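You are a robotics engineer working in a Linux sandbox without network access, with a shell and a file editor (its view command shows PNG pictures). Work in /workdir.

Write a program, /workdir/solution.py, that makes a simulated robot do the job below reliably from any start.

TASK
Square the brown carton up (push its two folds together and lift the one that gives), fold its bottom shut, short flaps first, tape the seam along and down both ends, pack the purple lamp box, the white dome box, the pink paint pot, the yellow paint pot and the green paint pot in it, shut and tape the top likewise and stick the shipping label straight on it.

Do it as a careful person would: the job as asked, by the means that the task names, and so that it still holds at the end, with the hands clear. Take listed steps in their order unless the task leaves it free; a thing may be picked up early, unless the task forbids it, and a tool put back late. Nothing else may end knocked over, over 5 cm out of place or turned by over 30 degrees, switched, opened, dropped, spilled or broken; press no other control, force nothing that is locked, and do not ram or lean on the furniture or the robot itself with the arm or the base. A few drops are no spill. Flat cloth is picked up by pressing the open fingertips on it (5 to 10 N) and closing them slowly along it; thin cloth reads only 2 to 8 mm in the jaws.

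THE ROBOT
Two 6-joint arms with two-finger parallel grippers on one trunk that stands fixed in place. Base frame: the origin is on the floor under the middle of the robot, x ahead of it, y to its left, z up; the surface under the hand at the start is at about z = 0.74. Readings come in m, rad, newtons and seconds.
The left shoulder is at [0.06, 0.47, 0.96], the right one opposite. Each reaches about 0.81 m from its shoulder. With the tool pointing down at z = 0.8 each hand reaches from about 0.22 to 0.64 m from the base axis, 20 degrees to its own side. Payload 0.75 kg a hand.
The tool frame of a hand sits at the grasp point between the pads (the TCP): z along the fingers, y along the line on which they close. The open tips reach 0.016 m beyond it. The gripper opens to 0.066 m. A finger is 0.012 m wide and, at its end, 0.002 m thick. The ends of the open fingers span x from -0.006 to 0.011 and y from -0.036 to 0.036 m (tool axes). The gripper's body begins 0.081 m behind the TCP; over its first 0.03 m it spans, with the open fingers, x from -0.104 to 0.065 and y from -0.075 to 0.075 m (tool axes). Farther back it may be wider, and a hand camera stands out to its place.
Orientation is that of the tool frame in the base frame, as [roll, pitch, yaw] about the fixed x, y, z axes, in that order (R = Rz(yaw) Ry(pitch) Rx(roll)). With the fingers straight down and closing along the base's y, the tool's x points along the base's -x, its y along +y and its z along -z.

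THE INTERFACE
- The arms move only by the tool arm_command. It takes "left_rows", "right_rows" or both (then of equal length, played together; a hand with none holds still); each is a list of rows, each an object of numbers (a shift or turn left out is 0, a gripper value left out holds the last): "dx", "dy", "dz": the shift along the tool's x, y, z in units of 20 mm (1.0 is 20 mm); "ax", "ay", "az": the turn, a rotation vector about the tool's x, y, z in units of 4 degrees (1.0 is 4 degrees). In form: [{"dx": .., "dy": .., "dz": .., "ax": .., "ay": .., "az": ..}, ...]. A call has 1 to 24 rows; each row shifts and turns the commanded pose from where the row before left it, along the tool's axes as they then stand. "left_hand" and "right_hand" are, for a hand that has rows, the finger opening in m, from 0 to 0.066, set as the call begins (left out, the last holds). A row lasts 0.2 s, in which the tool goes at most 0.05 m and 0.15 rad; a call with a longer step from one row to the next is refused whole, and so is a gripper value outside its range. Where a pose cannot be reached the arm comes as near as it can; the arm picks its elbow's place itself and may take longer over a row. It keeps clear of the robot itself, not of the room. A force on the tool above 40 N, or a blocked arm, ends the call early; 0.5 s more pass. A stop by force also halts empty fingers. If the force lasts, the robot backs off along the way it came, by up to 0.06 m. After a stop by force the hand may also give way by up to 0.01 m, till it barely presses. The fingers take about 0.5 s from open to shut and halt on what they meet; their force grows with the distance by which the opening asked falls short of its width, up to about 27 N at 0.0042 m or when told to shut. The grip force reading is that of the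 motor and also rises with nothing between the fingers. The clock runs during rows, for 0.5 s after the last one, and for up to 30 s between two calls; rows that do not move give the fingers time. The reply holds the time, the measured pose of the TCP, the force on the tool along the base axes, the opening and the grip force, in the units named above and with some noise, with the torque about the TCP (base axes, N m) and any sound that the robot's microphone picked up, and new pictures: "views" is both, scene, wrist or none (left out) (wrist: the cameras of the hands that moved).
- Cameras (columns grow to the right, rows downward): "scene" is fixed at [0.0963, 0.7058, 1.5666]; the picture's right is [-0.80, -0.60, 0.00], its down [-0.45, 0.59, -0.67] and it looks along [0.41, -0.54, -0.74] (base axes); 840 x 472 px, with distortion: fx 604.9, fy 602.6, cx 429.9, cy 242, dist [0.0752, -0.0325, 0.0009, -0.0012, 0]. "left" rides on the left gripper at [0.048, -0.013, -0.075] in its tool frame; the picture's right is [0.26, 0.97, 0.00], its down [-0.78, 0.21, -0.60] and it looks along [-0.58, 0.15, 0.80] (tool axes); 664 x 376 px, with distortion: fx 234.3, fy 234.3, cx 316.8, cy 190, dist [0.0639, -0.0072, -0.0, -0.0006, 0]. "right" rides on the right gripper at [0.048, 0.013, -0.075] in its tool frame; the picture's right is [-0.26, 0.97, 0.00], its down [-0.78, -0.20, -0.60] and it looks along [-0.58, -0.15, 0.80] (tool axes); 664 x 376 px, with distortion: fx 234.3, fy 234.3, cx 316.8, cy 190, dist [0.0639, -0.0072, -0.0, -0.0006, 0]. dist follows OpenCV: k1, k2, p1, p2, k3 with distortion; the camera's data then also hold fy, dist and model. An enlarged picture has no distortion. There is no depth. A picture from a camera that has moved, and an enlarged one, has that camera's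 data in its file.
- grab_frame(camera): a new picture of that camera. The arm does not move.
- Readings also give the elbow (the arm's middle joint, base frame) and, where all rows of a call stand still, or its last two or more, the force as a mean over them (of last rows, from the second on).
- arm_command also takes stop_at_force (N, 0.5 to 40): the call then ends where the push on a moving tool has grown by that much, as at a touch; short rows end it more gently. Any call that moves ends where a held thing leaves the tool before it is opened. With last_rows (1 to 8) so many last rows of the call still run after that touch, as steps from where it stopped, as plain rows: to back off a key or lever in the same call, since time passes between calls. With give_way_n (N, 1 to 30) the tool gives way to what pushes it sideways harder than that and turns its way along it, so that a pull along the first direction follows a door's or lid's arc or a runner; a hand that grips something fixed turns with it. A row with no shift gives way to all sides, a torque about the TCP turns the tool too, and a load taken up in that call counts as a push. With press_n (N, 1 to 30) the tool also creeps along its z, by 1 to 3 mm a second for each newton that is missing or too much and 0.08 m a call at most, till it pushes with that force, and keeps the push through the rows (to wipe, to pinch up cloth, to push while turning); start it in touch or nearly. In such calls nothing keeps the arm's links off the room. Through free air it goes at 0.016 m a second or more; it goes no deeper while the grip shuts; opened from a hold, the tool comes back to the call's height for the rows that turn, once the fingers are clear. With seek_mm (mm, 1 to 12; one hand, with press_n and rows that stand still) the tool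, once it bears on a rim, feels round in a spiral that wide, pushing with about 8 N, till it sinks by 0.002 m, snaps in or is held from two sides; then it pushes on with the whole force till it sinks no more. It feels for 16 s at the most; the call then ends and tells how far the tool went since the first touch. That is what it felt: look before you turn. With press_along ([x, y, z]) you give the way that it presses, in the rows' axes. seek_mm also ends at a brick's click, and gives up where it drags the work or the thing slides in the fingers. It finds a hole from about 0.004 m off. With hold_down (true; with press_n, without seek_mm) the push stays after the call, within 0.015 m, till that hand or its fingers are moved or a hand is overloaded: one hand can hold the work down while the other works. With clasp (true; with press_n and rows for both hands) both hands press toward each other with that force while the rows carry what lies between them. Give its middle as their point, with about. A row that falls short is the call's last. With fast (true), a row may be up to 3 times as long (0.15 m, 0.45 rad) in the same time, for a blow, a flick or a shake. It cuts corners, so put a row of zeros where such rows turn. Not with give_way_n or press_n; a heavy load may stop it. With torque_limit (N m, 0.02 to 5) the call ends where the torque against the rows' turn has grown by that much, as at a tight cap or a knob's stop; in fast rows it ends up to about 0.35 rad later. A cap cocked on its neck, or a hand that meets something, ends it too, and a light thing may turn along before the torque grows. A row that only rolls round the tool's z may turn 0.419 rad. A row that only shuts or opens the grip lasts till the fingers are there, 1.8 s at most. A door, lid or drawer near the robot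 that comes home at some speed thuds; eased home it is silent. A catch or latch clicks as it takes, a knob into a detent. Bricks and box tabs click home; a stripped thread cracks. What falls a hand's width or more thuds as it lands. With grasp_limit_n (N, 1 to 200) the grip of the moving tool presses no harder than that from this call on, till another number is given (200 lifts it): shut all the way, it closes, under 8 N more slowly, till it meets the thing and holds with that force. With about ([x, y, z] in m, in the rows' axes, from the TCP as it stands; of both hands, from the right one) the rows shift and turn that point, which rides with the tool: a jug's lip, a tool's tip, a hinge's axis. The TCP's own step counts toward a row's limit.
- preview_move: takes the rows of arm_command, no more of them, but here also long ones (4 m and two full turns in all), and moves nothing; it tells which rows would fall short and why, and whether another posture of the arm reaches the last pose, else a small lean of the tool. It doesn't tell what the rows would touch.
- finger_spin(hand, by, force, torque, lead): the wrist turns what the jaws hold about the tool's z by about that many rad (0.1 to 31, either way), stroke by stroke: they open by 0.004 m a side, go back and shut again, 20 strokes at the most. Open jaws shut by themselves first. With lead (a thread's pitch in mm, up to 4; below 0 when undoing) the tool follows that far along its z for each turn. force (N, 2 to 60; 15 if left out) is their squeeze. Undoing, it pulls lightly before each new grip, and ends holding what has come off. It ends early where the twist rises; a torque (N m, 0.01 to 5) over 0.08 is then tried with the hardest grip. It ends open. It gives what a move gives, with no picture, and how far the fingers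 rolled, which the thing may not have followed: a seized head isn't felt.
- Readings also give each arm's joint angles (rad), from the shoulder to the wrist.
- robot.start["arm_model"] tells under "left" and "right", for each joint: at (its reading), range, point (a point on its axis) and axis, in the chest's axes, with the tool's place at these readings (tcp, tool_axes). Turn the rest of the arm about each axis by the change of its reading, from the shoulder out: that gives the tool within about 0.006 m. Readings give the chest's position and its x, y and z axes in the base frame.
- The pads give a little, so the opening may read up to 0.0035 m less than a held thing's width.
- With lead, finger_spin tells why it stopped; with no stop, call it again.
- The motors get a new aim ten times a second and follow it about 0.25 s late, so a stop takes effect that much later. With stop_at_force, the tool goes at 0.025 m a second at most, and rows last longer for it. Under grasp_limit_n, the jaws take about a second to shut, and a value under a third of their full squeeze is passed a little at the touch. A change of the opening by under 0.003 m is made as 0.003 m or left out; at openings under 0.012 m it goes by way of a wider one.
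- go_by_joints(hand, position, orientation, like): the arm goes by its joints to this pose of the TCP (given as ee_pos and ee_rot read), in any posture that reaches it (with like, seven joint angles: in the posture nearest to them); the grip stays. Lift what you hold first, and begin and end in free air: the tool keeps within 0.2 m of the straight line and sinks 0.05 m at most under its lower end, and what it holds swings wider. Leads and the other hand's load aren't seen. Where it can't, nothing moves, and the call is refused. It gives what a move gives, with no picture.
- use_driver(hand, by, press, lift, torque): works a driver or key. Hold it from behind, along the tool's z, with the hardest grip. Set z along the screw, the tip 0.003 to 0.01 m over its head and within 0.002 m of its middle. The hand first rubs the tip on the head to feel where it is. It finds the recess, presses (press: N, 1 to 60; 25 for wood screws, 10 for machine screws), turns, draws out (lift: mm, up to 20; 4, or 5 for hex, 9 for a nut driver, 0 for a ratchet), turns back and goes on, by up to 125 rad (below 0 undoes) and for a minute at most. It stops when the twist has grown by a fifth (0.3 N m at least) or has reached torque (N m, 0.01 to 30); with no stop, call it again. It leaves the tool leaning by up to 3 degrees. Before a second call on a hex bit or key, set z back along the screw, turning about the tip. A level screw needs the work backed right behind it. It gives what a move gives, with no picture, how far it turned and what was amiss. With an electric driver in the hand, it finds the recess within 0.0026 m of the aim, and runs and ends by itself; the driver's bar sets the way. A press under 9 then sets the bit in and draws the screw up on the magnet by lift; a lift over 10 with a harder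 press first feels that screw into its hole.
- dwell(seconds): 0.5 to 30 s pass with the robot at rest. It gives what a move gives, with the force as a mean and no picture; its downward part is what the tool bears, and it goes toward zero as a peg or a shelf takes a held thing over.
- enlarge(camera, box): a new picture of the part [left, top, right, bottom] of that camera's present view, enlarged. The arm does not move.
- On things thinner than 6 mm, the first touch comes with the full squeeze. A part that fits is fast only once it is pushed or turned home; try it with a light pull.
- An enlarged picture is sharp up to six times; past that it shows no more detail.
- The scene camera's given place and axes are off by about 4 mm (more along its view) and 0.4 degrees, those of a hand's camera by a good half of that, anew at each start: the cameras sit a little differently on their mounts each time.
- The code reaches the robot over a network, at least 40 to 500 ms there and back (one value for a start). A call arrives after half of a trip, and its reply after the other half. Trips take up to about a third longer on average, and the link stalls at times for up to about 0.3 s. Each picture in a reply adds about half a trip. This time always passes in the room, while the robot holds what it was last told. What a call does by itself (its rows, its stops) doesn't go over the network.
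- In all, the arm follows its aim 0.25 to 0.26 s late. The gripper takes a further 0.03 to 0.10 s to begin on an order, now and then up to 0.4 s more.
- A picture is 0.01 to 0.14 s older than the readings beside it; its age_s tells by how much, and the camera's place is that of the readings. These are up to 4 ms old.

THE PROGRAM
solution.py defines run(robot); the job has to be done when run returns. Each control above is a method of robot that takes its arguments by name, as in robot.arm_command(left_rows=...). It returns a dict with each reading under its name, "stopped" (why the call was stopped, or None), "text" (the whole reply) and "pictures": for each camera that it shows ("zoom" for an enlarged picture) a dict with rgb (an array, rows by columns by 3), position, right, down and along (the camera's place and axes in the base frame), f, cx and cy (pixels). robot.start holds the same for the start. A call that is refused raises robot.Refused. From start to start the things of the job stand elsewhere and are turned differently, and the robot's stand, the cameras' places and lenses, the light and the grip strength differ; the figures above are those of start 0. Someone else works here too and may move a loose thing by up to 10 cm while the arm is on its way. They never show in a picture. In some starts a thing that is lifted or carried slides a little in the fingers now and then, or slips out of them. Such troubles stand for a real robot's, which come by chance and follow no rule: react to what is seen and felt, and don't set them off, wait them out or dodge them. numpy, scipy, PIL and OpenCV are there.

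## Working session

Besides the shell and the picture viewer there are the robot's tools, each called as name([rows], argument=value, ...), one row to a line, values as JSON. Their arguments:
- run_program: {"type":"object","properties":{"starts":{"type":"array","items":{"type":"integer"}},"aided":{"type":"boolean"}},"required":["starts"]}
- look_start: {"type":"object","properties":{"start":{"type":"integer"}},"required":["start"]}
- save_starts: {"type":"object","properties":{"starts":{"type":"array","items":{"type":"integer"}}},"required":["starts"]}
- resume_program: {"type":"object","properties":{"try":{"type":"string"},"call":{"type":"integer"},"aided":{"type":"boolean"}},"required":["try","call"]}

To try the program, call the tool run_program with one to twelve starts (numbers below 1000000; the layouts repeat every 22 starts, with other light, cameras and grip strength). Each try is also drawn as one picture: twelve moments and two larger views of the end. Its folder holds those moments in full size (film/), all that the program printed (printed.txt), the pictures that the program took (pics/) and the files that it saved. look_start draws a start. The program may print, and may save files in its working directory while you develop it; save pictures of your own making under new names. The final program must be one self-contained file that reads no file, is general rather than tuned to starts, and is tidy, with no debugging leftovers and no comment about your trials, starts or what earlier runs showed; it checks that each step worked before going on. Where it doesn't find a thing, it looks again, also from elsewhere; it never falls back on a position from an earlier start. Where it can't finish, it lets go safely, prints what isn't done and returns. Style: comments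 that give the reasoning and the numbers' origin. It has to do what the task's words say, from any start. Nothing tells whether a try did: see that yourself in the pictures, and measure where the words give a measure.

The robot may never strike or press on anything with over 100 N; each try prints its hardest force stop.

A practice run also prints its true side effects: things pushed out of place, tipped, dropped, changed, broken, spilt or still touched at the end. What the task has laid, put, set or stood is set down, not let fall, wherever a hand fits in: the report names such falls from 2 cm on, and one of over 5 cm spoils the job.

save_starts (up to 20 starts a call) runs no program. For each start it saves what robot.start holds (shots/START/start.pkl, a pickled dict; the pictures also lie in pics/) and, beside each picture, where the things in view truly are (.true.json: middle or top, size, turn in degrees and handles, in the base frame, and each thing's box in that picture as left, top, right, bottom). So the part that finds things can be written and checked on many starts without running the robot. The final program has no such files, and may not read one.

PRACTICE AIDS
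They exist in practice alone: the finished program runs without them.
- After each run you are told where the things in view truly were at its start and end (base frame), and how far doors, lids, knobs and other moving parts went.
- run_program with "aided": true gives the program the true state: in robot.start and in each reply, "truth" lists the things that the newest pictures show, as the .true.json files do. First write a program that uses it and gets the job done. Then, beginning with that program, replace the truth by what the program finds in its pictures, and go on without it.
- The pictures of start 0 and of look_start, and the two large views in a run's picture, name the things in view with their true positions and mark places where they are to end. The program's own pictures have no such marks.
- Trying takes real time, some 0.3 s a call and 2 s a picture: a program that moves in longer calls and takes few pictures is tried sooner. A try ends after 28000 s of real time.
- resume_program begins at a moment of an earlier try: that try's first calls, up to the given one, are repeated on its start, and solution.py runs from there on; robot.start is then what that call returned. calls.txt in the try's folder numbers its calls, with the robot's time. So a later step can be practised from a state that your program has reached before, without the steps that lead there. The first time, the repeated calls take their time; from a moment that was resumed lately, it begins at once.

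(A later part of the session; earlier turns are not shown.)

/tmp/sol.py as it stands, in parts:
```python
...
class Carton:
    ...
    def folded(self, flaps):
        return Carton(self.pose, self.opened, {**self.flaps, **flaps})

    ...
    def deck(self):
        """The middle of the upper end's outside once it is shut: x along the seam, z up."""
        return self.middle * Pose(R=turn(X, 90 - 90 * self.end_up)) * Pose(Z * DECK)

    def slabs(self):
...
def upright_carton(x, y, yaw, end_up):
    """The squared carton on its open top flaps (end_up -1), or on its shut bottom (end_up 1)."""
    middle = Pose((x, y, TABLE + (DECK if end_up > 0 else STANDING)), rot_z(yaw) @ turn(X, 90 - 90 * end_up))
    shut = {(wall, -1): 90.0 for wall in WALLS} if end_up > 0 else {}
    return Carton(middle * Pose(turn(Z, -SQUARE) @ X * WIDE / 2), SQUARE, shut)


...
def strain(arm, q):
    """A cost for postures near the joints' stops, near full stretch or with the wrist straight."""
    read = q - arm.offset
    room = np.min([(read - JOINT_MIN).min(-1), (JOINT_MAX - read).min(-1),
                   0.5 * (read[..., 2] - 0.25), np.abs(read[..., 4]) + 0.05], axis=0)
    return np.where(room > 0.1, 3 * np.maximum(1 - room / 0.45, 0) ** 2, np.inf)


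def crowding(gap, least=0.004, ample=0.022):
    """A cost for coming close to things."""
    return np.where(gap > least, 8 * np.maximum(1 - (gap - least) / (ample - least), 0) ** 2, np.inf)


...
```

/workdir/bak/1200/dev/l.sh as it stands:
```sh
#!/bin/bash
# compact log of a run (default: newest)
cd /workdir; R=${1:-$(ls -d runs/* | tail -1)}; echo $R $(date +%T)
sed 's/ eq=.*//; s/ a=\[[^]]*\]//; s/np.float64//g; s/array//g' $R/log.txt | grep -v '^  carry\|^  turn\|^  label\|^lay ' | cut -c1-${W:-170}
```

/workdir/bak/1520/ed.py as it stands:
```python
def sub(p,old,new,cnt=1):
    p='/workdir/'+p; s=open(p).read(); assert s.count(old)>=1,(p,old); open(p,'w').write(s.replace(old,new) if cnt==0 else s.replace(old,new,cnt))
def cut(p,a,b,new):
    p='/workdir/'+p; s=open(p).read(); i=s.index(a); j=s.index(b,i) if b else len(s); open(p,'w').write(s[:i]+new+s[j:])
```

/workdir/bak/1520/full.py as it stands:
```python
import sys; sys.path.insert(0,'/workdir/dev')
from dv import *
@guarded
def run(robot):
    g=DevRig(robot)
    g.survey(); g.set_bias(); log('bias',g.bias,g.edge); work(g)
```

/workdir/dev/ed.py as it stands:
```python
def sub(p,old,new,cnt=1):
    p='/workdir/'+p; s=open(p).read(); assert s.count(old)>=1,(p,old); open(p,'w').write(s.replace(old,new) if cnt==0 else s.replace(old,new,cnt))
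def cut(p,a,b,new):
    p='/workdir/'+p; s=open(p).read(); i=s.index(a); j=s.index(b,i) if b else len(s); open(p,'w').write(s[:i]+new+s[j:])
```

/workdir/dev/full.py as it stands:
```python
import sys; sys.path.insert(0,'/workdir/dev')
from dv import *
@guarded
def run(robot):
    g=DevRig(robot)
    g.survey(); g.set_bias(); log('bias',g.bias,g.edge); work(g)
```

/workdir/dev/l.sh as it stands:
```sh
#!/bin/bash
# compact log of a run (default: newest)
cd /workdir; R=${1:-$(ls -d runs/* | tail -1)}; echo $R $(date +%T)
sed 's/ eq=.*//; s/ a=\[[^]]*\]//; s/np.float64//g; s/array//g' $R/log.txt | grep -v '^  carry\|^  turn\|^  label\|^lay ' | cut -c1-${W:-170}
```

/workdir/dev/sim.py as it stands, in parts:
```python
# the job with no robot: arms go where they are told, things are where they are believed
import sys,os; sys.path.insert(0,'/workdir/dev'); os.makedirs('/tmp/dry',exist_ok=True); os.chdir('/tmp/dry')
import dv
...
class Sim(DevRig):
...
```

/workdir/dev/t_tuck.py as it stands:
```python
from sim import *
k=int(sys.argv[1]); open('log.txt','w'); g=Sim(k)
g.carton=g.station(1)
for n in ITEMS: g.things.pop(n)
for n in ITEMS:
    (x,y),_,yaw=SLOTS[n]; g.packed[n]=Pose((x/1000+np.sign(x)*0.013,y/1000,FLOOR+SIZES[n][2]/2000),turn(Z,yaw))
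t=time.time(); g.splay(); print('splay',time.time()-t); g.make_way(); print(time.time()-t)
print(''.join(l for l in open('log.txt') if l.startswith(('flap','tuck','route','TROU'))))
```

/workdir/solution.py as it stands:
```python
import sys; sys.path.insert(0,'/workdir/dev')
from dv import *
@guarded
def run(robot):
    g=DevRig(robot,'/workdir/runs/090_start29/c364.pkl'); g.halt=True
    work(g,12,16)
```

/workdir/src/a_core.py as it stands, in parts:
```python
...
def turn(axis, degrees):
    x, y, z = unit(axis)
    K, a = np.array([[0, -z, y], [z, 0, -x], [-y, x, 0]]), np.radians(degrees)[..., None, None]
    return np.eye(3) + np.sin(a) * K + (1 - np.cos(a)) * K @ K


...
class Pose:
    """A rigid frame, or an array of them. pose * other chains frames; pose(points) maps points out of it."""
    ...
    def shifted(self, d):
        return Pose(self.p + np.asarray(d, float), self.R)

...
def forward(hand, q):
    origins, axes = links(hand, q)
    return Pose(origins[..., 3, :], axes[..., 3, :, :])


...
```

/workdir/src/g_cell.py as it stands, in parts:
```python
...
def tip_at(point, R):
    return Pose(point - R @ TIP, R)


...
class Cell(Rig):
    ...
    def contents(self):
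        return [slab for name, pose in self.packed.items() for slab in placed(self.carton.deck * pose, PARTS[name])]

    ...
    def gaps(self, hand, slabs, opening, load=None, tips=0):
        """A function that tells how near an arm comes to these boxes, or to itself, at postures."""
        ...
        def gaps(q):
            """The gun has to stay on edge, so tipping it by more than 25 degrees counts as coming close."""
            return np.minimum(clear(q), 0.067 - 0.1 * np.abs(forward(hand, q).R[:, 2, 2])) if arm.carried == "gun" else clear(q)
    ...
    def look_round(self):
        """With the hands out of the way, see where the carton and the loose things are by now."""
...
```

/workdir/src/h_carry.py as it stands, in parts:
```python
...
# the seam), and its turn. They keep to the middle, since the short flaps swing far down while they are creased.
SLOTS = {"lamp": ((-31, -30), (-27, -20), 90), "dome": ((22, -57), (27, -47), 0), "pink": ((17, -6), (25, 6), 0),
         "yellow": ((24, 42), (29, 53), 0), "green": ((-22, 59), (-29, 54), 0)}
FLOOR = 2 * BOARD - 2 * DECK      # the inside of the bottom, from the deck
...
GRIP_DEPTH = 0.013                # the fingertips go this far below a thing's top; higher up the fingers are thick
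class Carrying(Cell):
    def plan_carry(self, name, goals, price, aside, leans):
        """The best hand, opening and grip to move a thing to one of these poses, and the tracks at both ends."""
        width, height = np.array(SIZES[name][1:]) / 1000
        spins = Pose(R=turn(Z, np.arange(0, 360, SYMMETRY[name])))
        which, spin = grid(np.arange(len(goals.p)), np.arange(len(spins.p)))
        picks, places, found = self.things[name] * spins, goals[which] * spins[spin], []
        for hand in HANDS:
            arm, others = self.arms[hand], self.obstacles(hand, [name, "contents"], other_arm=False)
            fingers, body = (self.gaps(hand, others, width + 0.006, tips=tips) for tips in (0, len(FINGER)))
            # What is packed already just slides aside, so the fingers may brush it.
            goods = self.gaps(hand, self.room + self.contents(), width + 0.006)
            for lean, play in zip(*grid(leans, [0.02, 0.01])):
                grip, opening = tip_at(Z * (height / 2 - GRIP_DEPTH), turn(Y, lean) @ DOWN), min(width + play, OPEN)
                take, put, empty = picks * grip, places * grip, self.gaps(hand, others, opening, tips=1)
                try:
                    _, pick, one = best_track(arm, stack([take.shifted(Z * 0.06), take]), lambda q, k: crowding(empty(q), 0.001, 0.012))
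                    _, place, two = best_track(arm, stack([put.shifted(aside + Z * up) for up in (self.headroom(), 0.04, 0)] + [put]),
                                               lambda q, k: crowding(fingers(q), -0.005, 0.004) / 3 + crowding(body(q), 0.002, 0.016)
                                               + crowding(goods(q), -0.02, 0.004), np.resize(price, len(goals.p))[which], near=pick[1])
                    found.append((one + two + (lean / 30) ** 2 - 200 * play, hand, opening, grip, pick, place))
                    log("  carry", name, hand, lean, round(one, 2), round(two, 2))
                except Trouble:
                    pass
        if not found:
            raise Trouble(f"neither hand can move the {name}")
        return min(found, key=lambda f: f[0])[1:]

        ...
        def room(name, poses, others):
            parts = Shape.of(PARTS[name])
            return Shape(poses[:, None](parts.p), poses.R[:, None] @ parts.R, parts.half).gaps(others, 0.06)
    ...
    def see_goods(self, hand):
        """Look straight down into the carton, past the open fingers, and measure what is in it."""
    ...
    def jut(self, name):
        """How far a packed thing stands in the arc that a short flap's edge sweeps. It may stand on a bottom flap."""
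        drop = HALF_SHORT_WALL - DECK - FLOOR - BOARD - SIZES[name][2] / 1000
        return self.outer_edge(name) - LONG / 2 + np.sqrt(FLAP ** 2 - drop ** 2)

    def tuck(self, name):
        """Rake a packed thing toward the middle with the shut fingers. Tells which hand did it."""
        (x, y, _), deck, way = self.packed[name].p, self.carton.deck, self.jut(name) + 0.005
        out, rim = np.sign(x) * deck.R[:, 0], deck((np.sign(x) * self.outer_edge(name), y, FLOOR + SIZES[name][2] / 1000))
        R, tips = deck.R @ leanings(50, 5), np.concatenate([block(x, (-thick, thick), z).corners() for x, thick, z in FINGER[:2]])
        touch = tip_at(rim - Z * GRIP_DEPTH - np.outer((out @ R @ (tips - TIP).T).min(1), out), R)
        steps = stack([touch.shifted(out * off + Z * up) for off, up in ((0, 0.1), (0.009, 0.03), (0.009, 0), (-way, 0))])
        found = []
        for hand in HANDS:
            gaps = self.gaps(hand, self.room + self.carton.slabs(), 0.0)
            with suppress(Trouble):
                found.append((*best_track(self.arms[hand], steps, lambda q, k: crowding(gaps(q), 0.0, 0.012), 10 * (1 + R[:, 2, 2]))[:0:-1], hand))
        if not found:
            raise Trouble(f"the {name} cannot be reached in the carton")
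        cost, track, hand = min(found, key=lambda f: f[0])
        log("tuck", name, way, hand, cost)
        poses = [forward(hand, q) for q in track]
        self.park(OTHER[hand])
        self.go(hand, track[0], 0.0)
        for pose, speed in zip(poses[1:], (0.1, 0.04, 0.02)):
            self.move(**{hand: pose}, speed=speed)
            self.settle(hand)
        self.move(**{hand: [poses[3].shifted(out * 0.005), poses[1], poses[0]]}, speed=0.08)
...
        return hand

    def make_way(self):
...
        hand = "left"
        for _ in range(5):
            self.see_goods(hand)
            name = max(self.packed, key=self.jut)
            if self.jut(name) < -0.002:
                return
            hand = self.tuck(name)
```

```bash
cd /workdir; dev/l.sh | grep 'SAW n' | cut -c1-150; ls runs/091_start29/pics | tr '\n' ' '; python - <<'EOF'
import cv2,glob,numpy as np
fs=[f for f in sorted(glob.glob('/workdir/runs/091_start29/pics/*.png')) if 'left' in f or 'right' in f][-4:]
print(fs)
ims=[cv2.imread(f) for f in fs]
cv2.imwrite('/workdir/v/m1.png',np.vstack([np.hstack(ims[:2]),np.hstack(ims[2:])]))
EOF
```

```text
   SAW n=365 d=0.037 moved=0 mid=[ 0.396 -0.004  0.793] open=88.0 f1=-44 b1=-39 | err=[-1.  -0.4  1. ] [-0.2 -0.  -0.1] true open=88 -42 -39
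   SAW n=391 d=0.037 moved=0 mid=[ 0.396 -0.004  0.793] open=88.0 f1=-44 b1=-39 | err=[-1.  -0.4  1. ] [-0.2 -0.  -0.1] true open=88 -42 -39
   SAW n=452 d=0.033 moved=5 mid=[ 0.399 -0.008  0.793] open=88.0 f1=-43 b1=-40 | err=[-1.6  0.2  1. ] [-0.1 -0.  -0.4] true open=88 -42 -39
   SAW n=459 d=0.033 moved=0 mid=[ 0.399 -0.008  0.793] open=88.0 f1=-44 b1=-39 | err=[-1.5  0.   0.7] [ 0.  -0.  -0.2] true open=88 -42 -40
415_zoom.json 415_zoom.png 416_zoom.json 416_zoom.png 417_zoom.json 417_zoom.png 418_zoom.json 418_zoom.png 421_left.json 421_left.png 424_left.json 424_left.png 441_left.json 441_left.png 443_zoom.json 443_zoom.png 444_zoom.json 444_zoom.png 445_zoom.json 445_zoom.png 448_left.json 448_left.png 466_right.json 466_right.png 489_left.json 489_left.png 505_left.json 505_left.png 507_zoom.json 507_zoom.png 508_zoom.json 508_zoom.png 509_zoom.json 509_zoom.png 514_zoom.json 514_zoom.png ['/workdir/runs/091_start29/pics/448_left.png', '/workdir/runs/091_start29/pics/466_right.png', '/workdir/runs/091_start29/pics/489_left.png', '/workdir/runs/091_start29/pics/505_left.png']
```

View /workdir/v/m1.png

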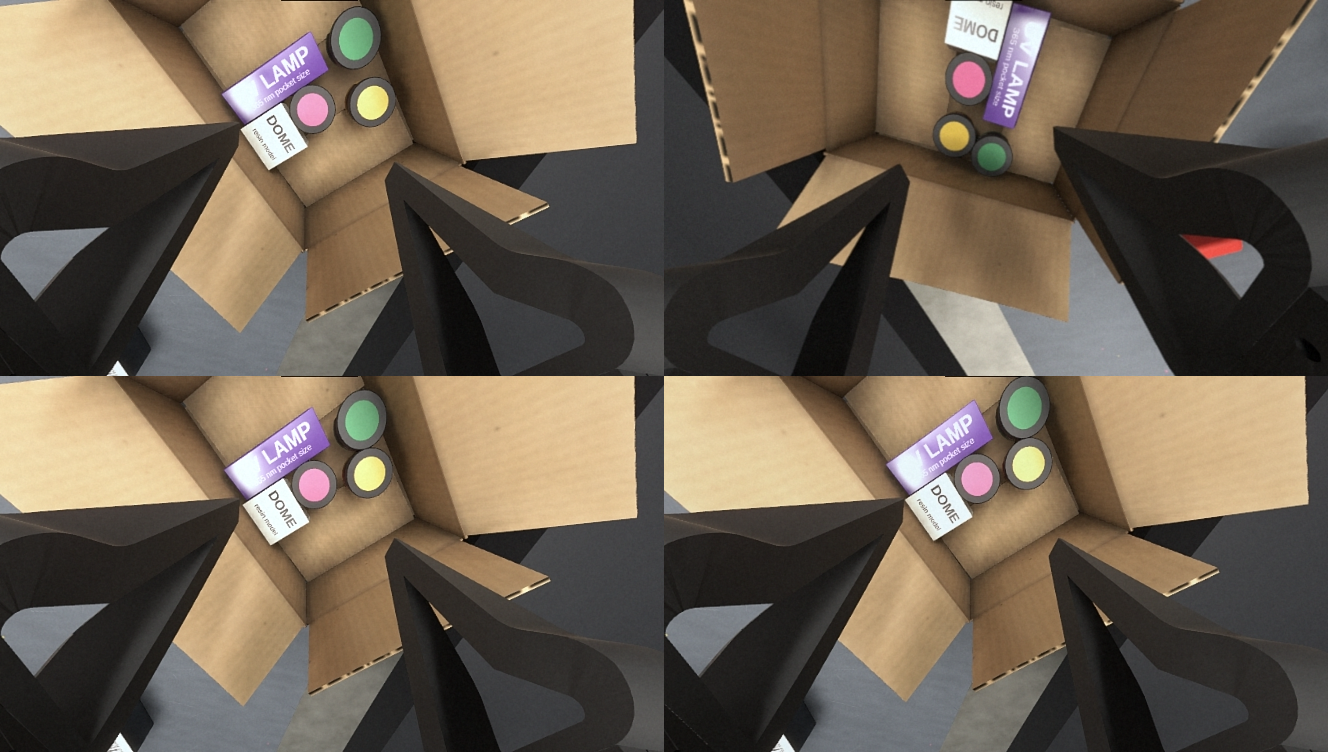

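```bash
cd /workdir; cat > /tmp/e.py <<'EOF'
import sys; sys.path.insert(0,'/workdir/dev')
from ed import *
f='src/h_carry.py'
cut(f,'SLOTS = {','FLOOR =','''SLOTS = {"lamp": ((-35, -30), (-31, -20), 90), "dome": ((19, -57), (25, -47), 0), "pink": ((-24, 59), (-24, 53), 0),
         "yellow": ((15, -6), (22, 3), 0), "green": ((23, 42), (31, 49), 0)}
''')
EOF
python /tmp/e.py; cat > dev/t_pk2.py <<'EOF'
from sim import *
open('log.txt','w'); g=Sim(3); self=g
for x0,dy,dyaw,fl in ((0.39,0,0,-42),(0.43,0,0,-42),(0.40,0.015,5,-38),(0.38,-0.015,-5,-38)):
  g.carton=upright_carton(x0,-0.01+dy,np.radians(138+dyaw),1).folded({('front',1):fl,('back',1):fl}); g.packed={}; deck=g.carton.deck; o=f'{x0} {dy} {dyaw}'
  for name in ITEMS:
    (x, y), way_down, yaw = SLOTS[name]
    goals = (deck * Pose((x / 1000, y / 1000, FLOOR + SIZES[name][2] / 2000), turn(Z, yaw)))[None]; aside=deck.R @ vec(*np.subtract(way_down, (x, y)), 0) / 1000
    try:
        hand,opening,grip,pick,place=g.plan_carry(name,goals,0,aside,range(-40,41,10)); w=SIZES[name][1]/1000+0.006
        F=g.gaps(hand,g.carton.slabs(),w)(place).min(); G=g.gaps(hand,g.room+g.contents(),w)(place).min(); B=g.gaps(hand,g.carton.slabs(),w,tips=7)(place).min()
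        R=deck.R.T@forward(hand,place[-1]).R
        o+=f'\n   {name} {hand} F={F*1000:.0f} G={G*1000:.0f} B={B*1000:.0f} strain={strain(g.arms[hand],place).max():.1f} close={np.degrees(np.arctan2(R[1,1],R[0,1]))%180:.0f} z={np.round(R[:,2],2)}'
    except Trouble as e: o+=f'\n   {name} {e}'
    g.packed[name]=deck.inv()*goals[0]
  print(o,flush=True)
EOF
cd dev; python t_pk2.py
```

```text
0.39 0 0
   lamp right F=7 G=25 B=7 strain=0.1 close=180 z=[-0.   -0.34 -0.94]
   dome right F=16 G=1 B=16 strain=0.4 close=180 z=[-0.   -0.34 -0.94]
   pink left F=9 G=4 B=25 strain=0.7 close=20 z=[-0.17  0.47 -0.87]
   yellow left F=11 G=-4 B=11 strain=0.2 close=130 z=[-0.13 -0.11 -0.98]
   green left F=11 G=-5 B=11 strain=0.4 close=0 z=[ 0.    0.34 -0.94]
0.43 0 0
   lamp right F=7 G=25 B=7 strain=0.4 close=180 z=[-0.   -0.34 -0.94]
   dome right F=17 G=1 B=17 strain=0.3 close=180 z=[-0.   -0.5  -0.87]
   pink left F=-1 G=1 B=18 strain=1.1 close=30 z=[-0.25  0.43 -0.87]
   yellow left F=11 G=-4 B=11 strain=0.9 close=130 z=[-0.13 -0.11 -0.98]
   green left F=11 G=-5 B=11 strain=1.1 close=0 z=[ 0.    0.34 -0.94]
0.4 0.015 5
   lamp right F=7 G=25 B=7 strain=0.3 close=180 z=[-0.   -0.34 -0.94]
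   dome right F=17 G=1 B=17 strain=0.2 close=180 z=[-0.   -0.5  -0.87]
   pink left F=9 G=4 B=25 strain=0.5 close=20 z=[-0.17  0.47 -0.87]
   yellow left F=11 G=-4 B=11 strain=0.2 close=130 z=[-0.13 -0.11 -0.98]
   green left F=11 G=-5 B=11 strain=0.2 close=0 z=[ 0.    0.34 -0.94]
0.38 -0.015 -5
   lamp right F=7 G=25 B=7 strain=0.0 close=180 z=[-0.   -0.34 -0.94]
   dome right F=17 G=1 B=17 strain=0.0 close=180 z=[-0.   -0.5  -0.87]
   pink left F=9 G=4 B=25 strain=1.0 close=20 z=[-0.17  0.47 -0.87]
   yellow left F=11 G=-4 B=11 strain=0.3 close=130 z=[-0.13 -0.11 -0.98]
   green left F=11 G=-5 B=11 strain=0.6 close=0 z=[ 0.    0.34 -0.94]
```

```bash
cd /workdir; cat > /tmp/e.py <<'EOF'
import sys; sys.path.insert(0,'/workdir/dev')
from ed import *
f='src/h_carry.py'
cut(f,'SLOTS = {','FLOOR =','''SLOTS = {"lamp": ((-35, -32), (-31, -20), 90), "dome": ((19, -59), (25, -47), 0), "pink": ((-23, 62), (-23, 53), 0),
         "yellow": ((15, -9), (22, 1), 0), "green": ((23, 38), (31, 46), 0)}
''')
sub(f,"self.jut(name) + 0.005","self.jut(name) + 0.003")
sub(f,"for x, thick, z in FINGER[:2]])","for x, thick, z in FINGER[:3]])")
sub(f,"touch = tip_at(rim - Z * GRIP_DEPTH - np.outer((out @ R @ (tips - TIP).T).min(1), out), R)",
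 "tips = (tips - TIP) @ np.swapaxes(R, 1, 2) - Z * GRIP_DEPTH\n        touch = tip_at(rim - Z * GRIP_DEPTH - np.outer(np.where(tips[..., 2] < 0.002, tips @ out, 0).min(1), out), R)")
sub(f,"with the shut fingers. Tells which hand did it.","with the shut fingers.")
sub(f,'''        self.packed[name] = self.packed[name].shifted(-np.sign(x) * way * X)
        return hand
''','''        self.packed[name] = self.packed[name].shifted(-np.sign(x) * way * X)
''')
cut(f,'''        hand = "left"
        for _ in range(5):''',None,'''        for _ in range(5):
            self.see_goods("left")
            name = max(self.packed, key=self.jut)
            if self.jut(name) < -0.0015:
                return
            self.tuck(name)
            self.look_round()
''')
sub(f,'"""See that the goods leave the short flaps 2 mm of room."""','"""See that the goods leave the short flaps room, by a little more than a measurement errs."""')
sub(f,"+ crowding(goods(q), -0.02, 0.004), np.resize","+ crowding(goods(q), -0.014, 0.004), np.resize")
EOF
python /tmp/e.py; cd dev; python t_pk2.py;  timeout 250 python t_tuck.py 3 | grep tuck
```

```text
0.39 0 0
   lamp right F=7 G=25 B=7 strain=0.1 close=180 z=[-0.   -0.34 -0.94]
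   dome right F=14 G=1 B=14 strain=0.4 close=180 z=[-0.   -0.34 -0.94]
   pink left F=6 G=5 B=25 strain=0.7 close=20 z=[-0.17  0.47 -0.87]
   yellow left F=12 G=-2 B=12 strain=0.3 close=140 z=[-0.11 -0.13 -0.98]
   green left F=14 G=-3 B=14 strain=0.6 close=170 z=[ 0.06  0.34 -0.94]
0.43 0 0
   lamp right F=7 G=25 B=7 strain=0.4 close=180 z=[-0.   -0.34 -0.94]
   dome right F=17 G=1 B=17 strain=0.4 close=180 z=[-0.   -0.5  -0.87]
   pink left F=-2 G=1 B=16 strain=1.1 close=30 z=[-0.25  0.43 -0.87]
   yellow left F=12 G=-2 B=12 strain=1.1 close=140 z=[-0.11 -0.13 -0.98]
   green left F=11 G=-1 B=11 strain=1.1 close=0 z=[-0.    0.34 -0.94]
0.4 0.015 5
   lamp right F=7 G=25 B=7 strain=0.3 close=180 z=[-0.   -0.34 -0.94]
   dome right F=17 G=1 B=17 strain=0.2 close=180 z=[-0.   -0.5  -0.87]
   pink left F=6 G=5 B=25 strain=0.5 close=20 z=[-0.17  0.47 -0.87]
   yellow left F=12 G=-2 B=12 strain=0.2 close=140 z=[-0.11 -0.13 -0.98]
   green left F=14 G=-3 B=14 strain=0.4 close=170 z=[ 0.06  0.34 -0.94]
0.38 -0.015 -5
   lamp right F=7 G=25 B=7 strain=0.0 close=180 z=[-0.   -0.34 -0.94]
   dome right F=17 G=1 B=17 strain=0.0 close=180 z=[ 0.   -0.5  -0.87]
   pink left F=6 G=5 B=25 strain=1.0 close=20 z=[-0.17  0.47 -0.87]
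   yellow left F=12 G=-2 B=12 strain=0.4 close=140 z=[-0.11 -0.13 -0.98]
   green left F=11 G=-1 B=11 strain=0.5 close=0 z=[ 0.    0.34 -0.94]
tuck lamp 0.012945289114992691 right 3.625542742669657
tuck pink 0.012149839629182351 left 7.769273760939159
tuck green 0.012149839629182351 right 7.423335847471632
tuck dome 0.01114983962918235 right 2.762657792817586
tuck yellow 0.004149839629182345 right 1.4171327005514824
```

```bash
cd /workdir; cp dev/full.py solution.py
```

```text
(no output)
```

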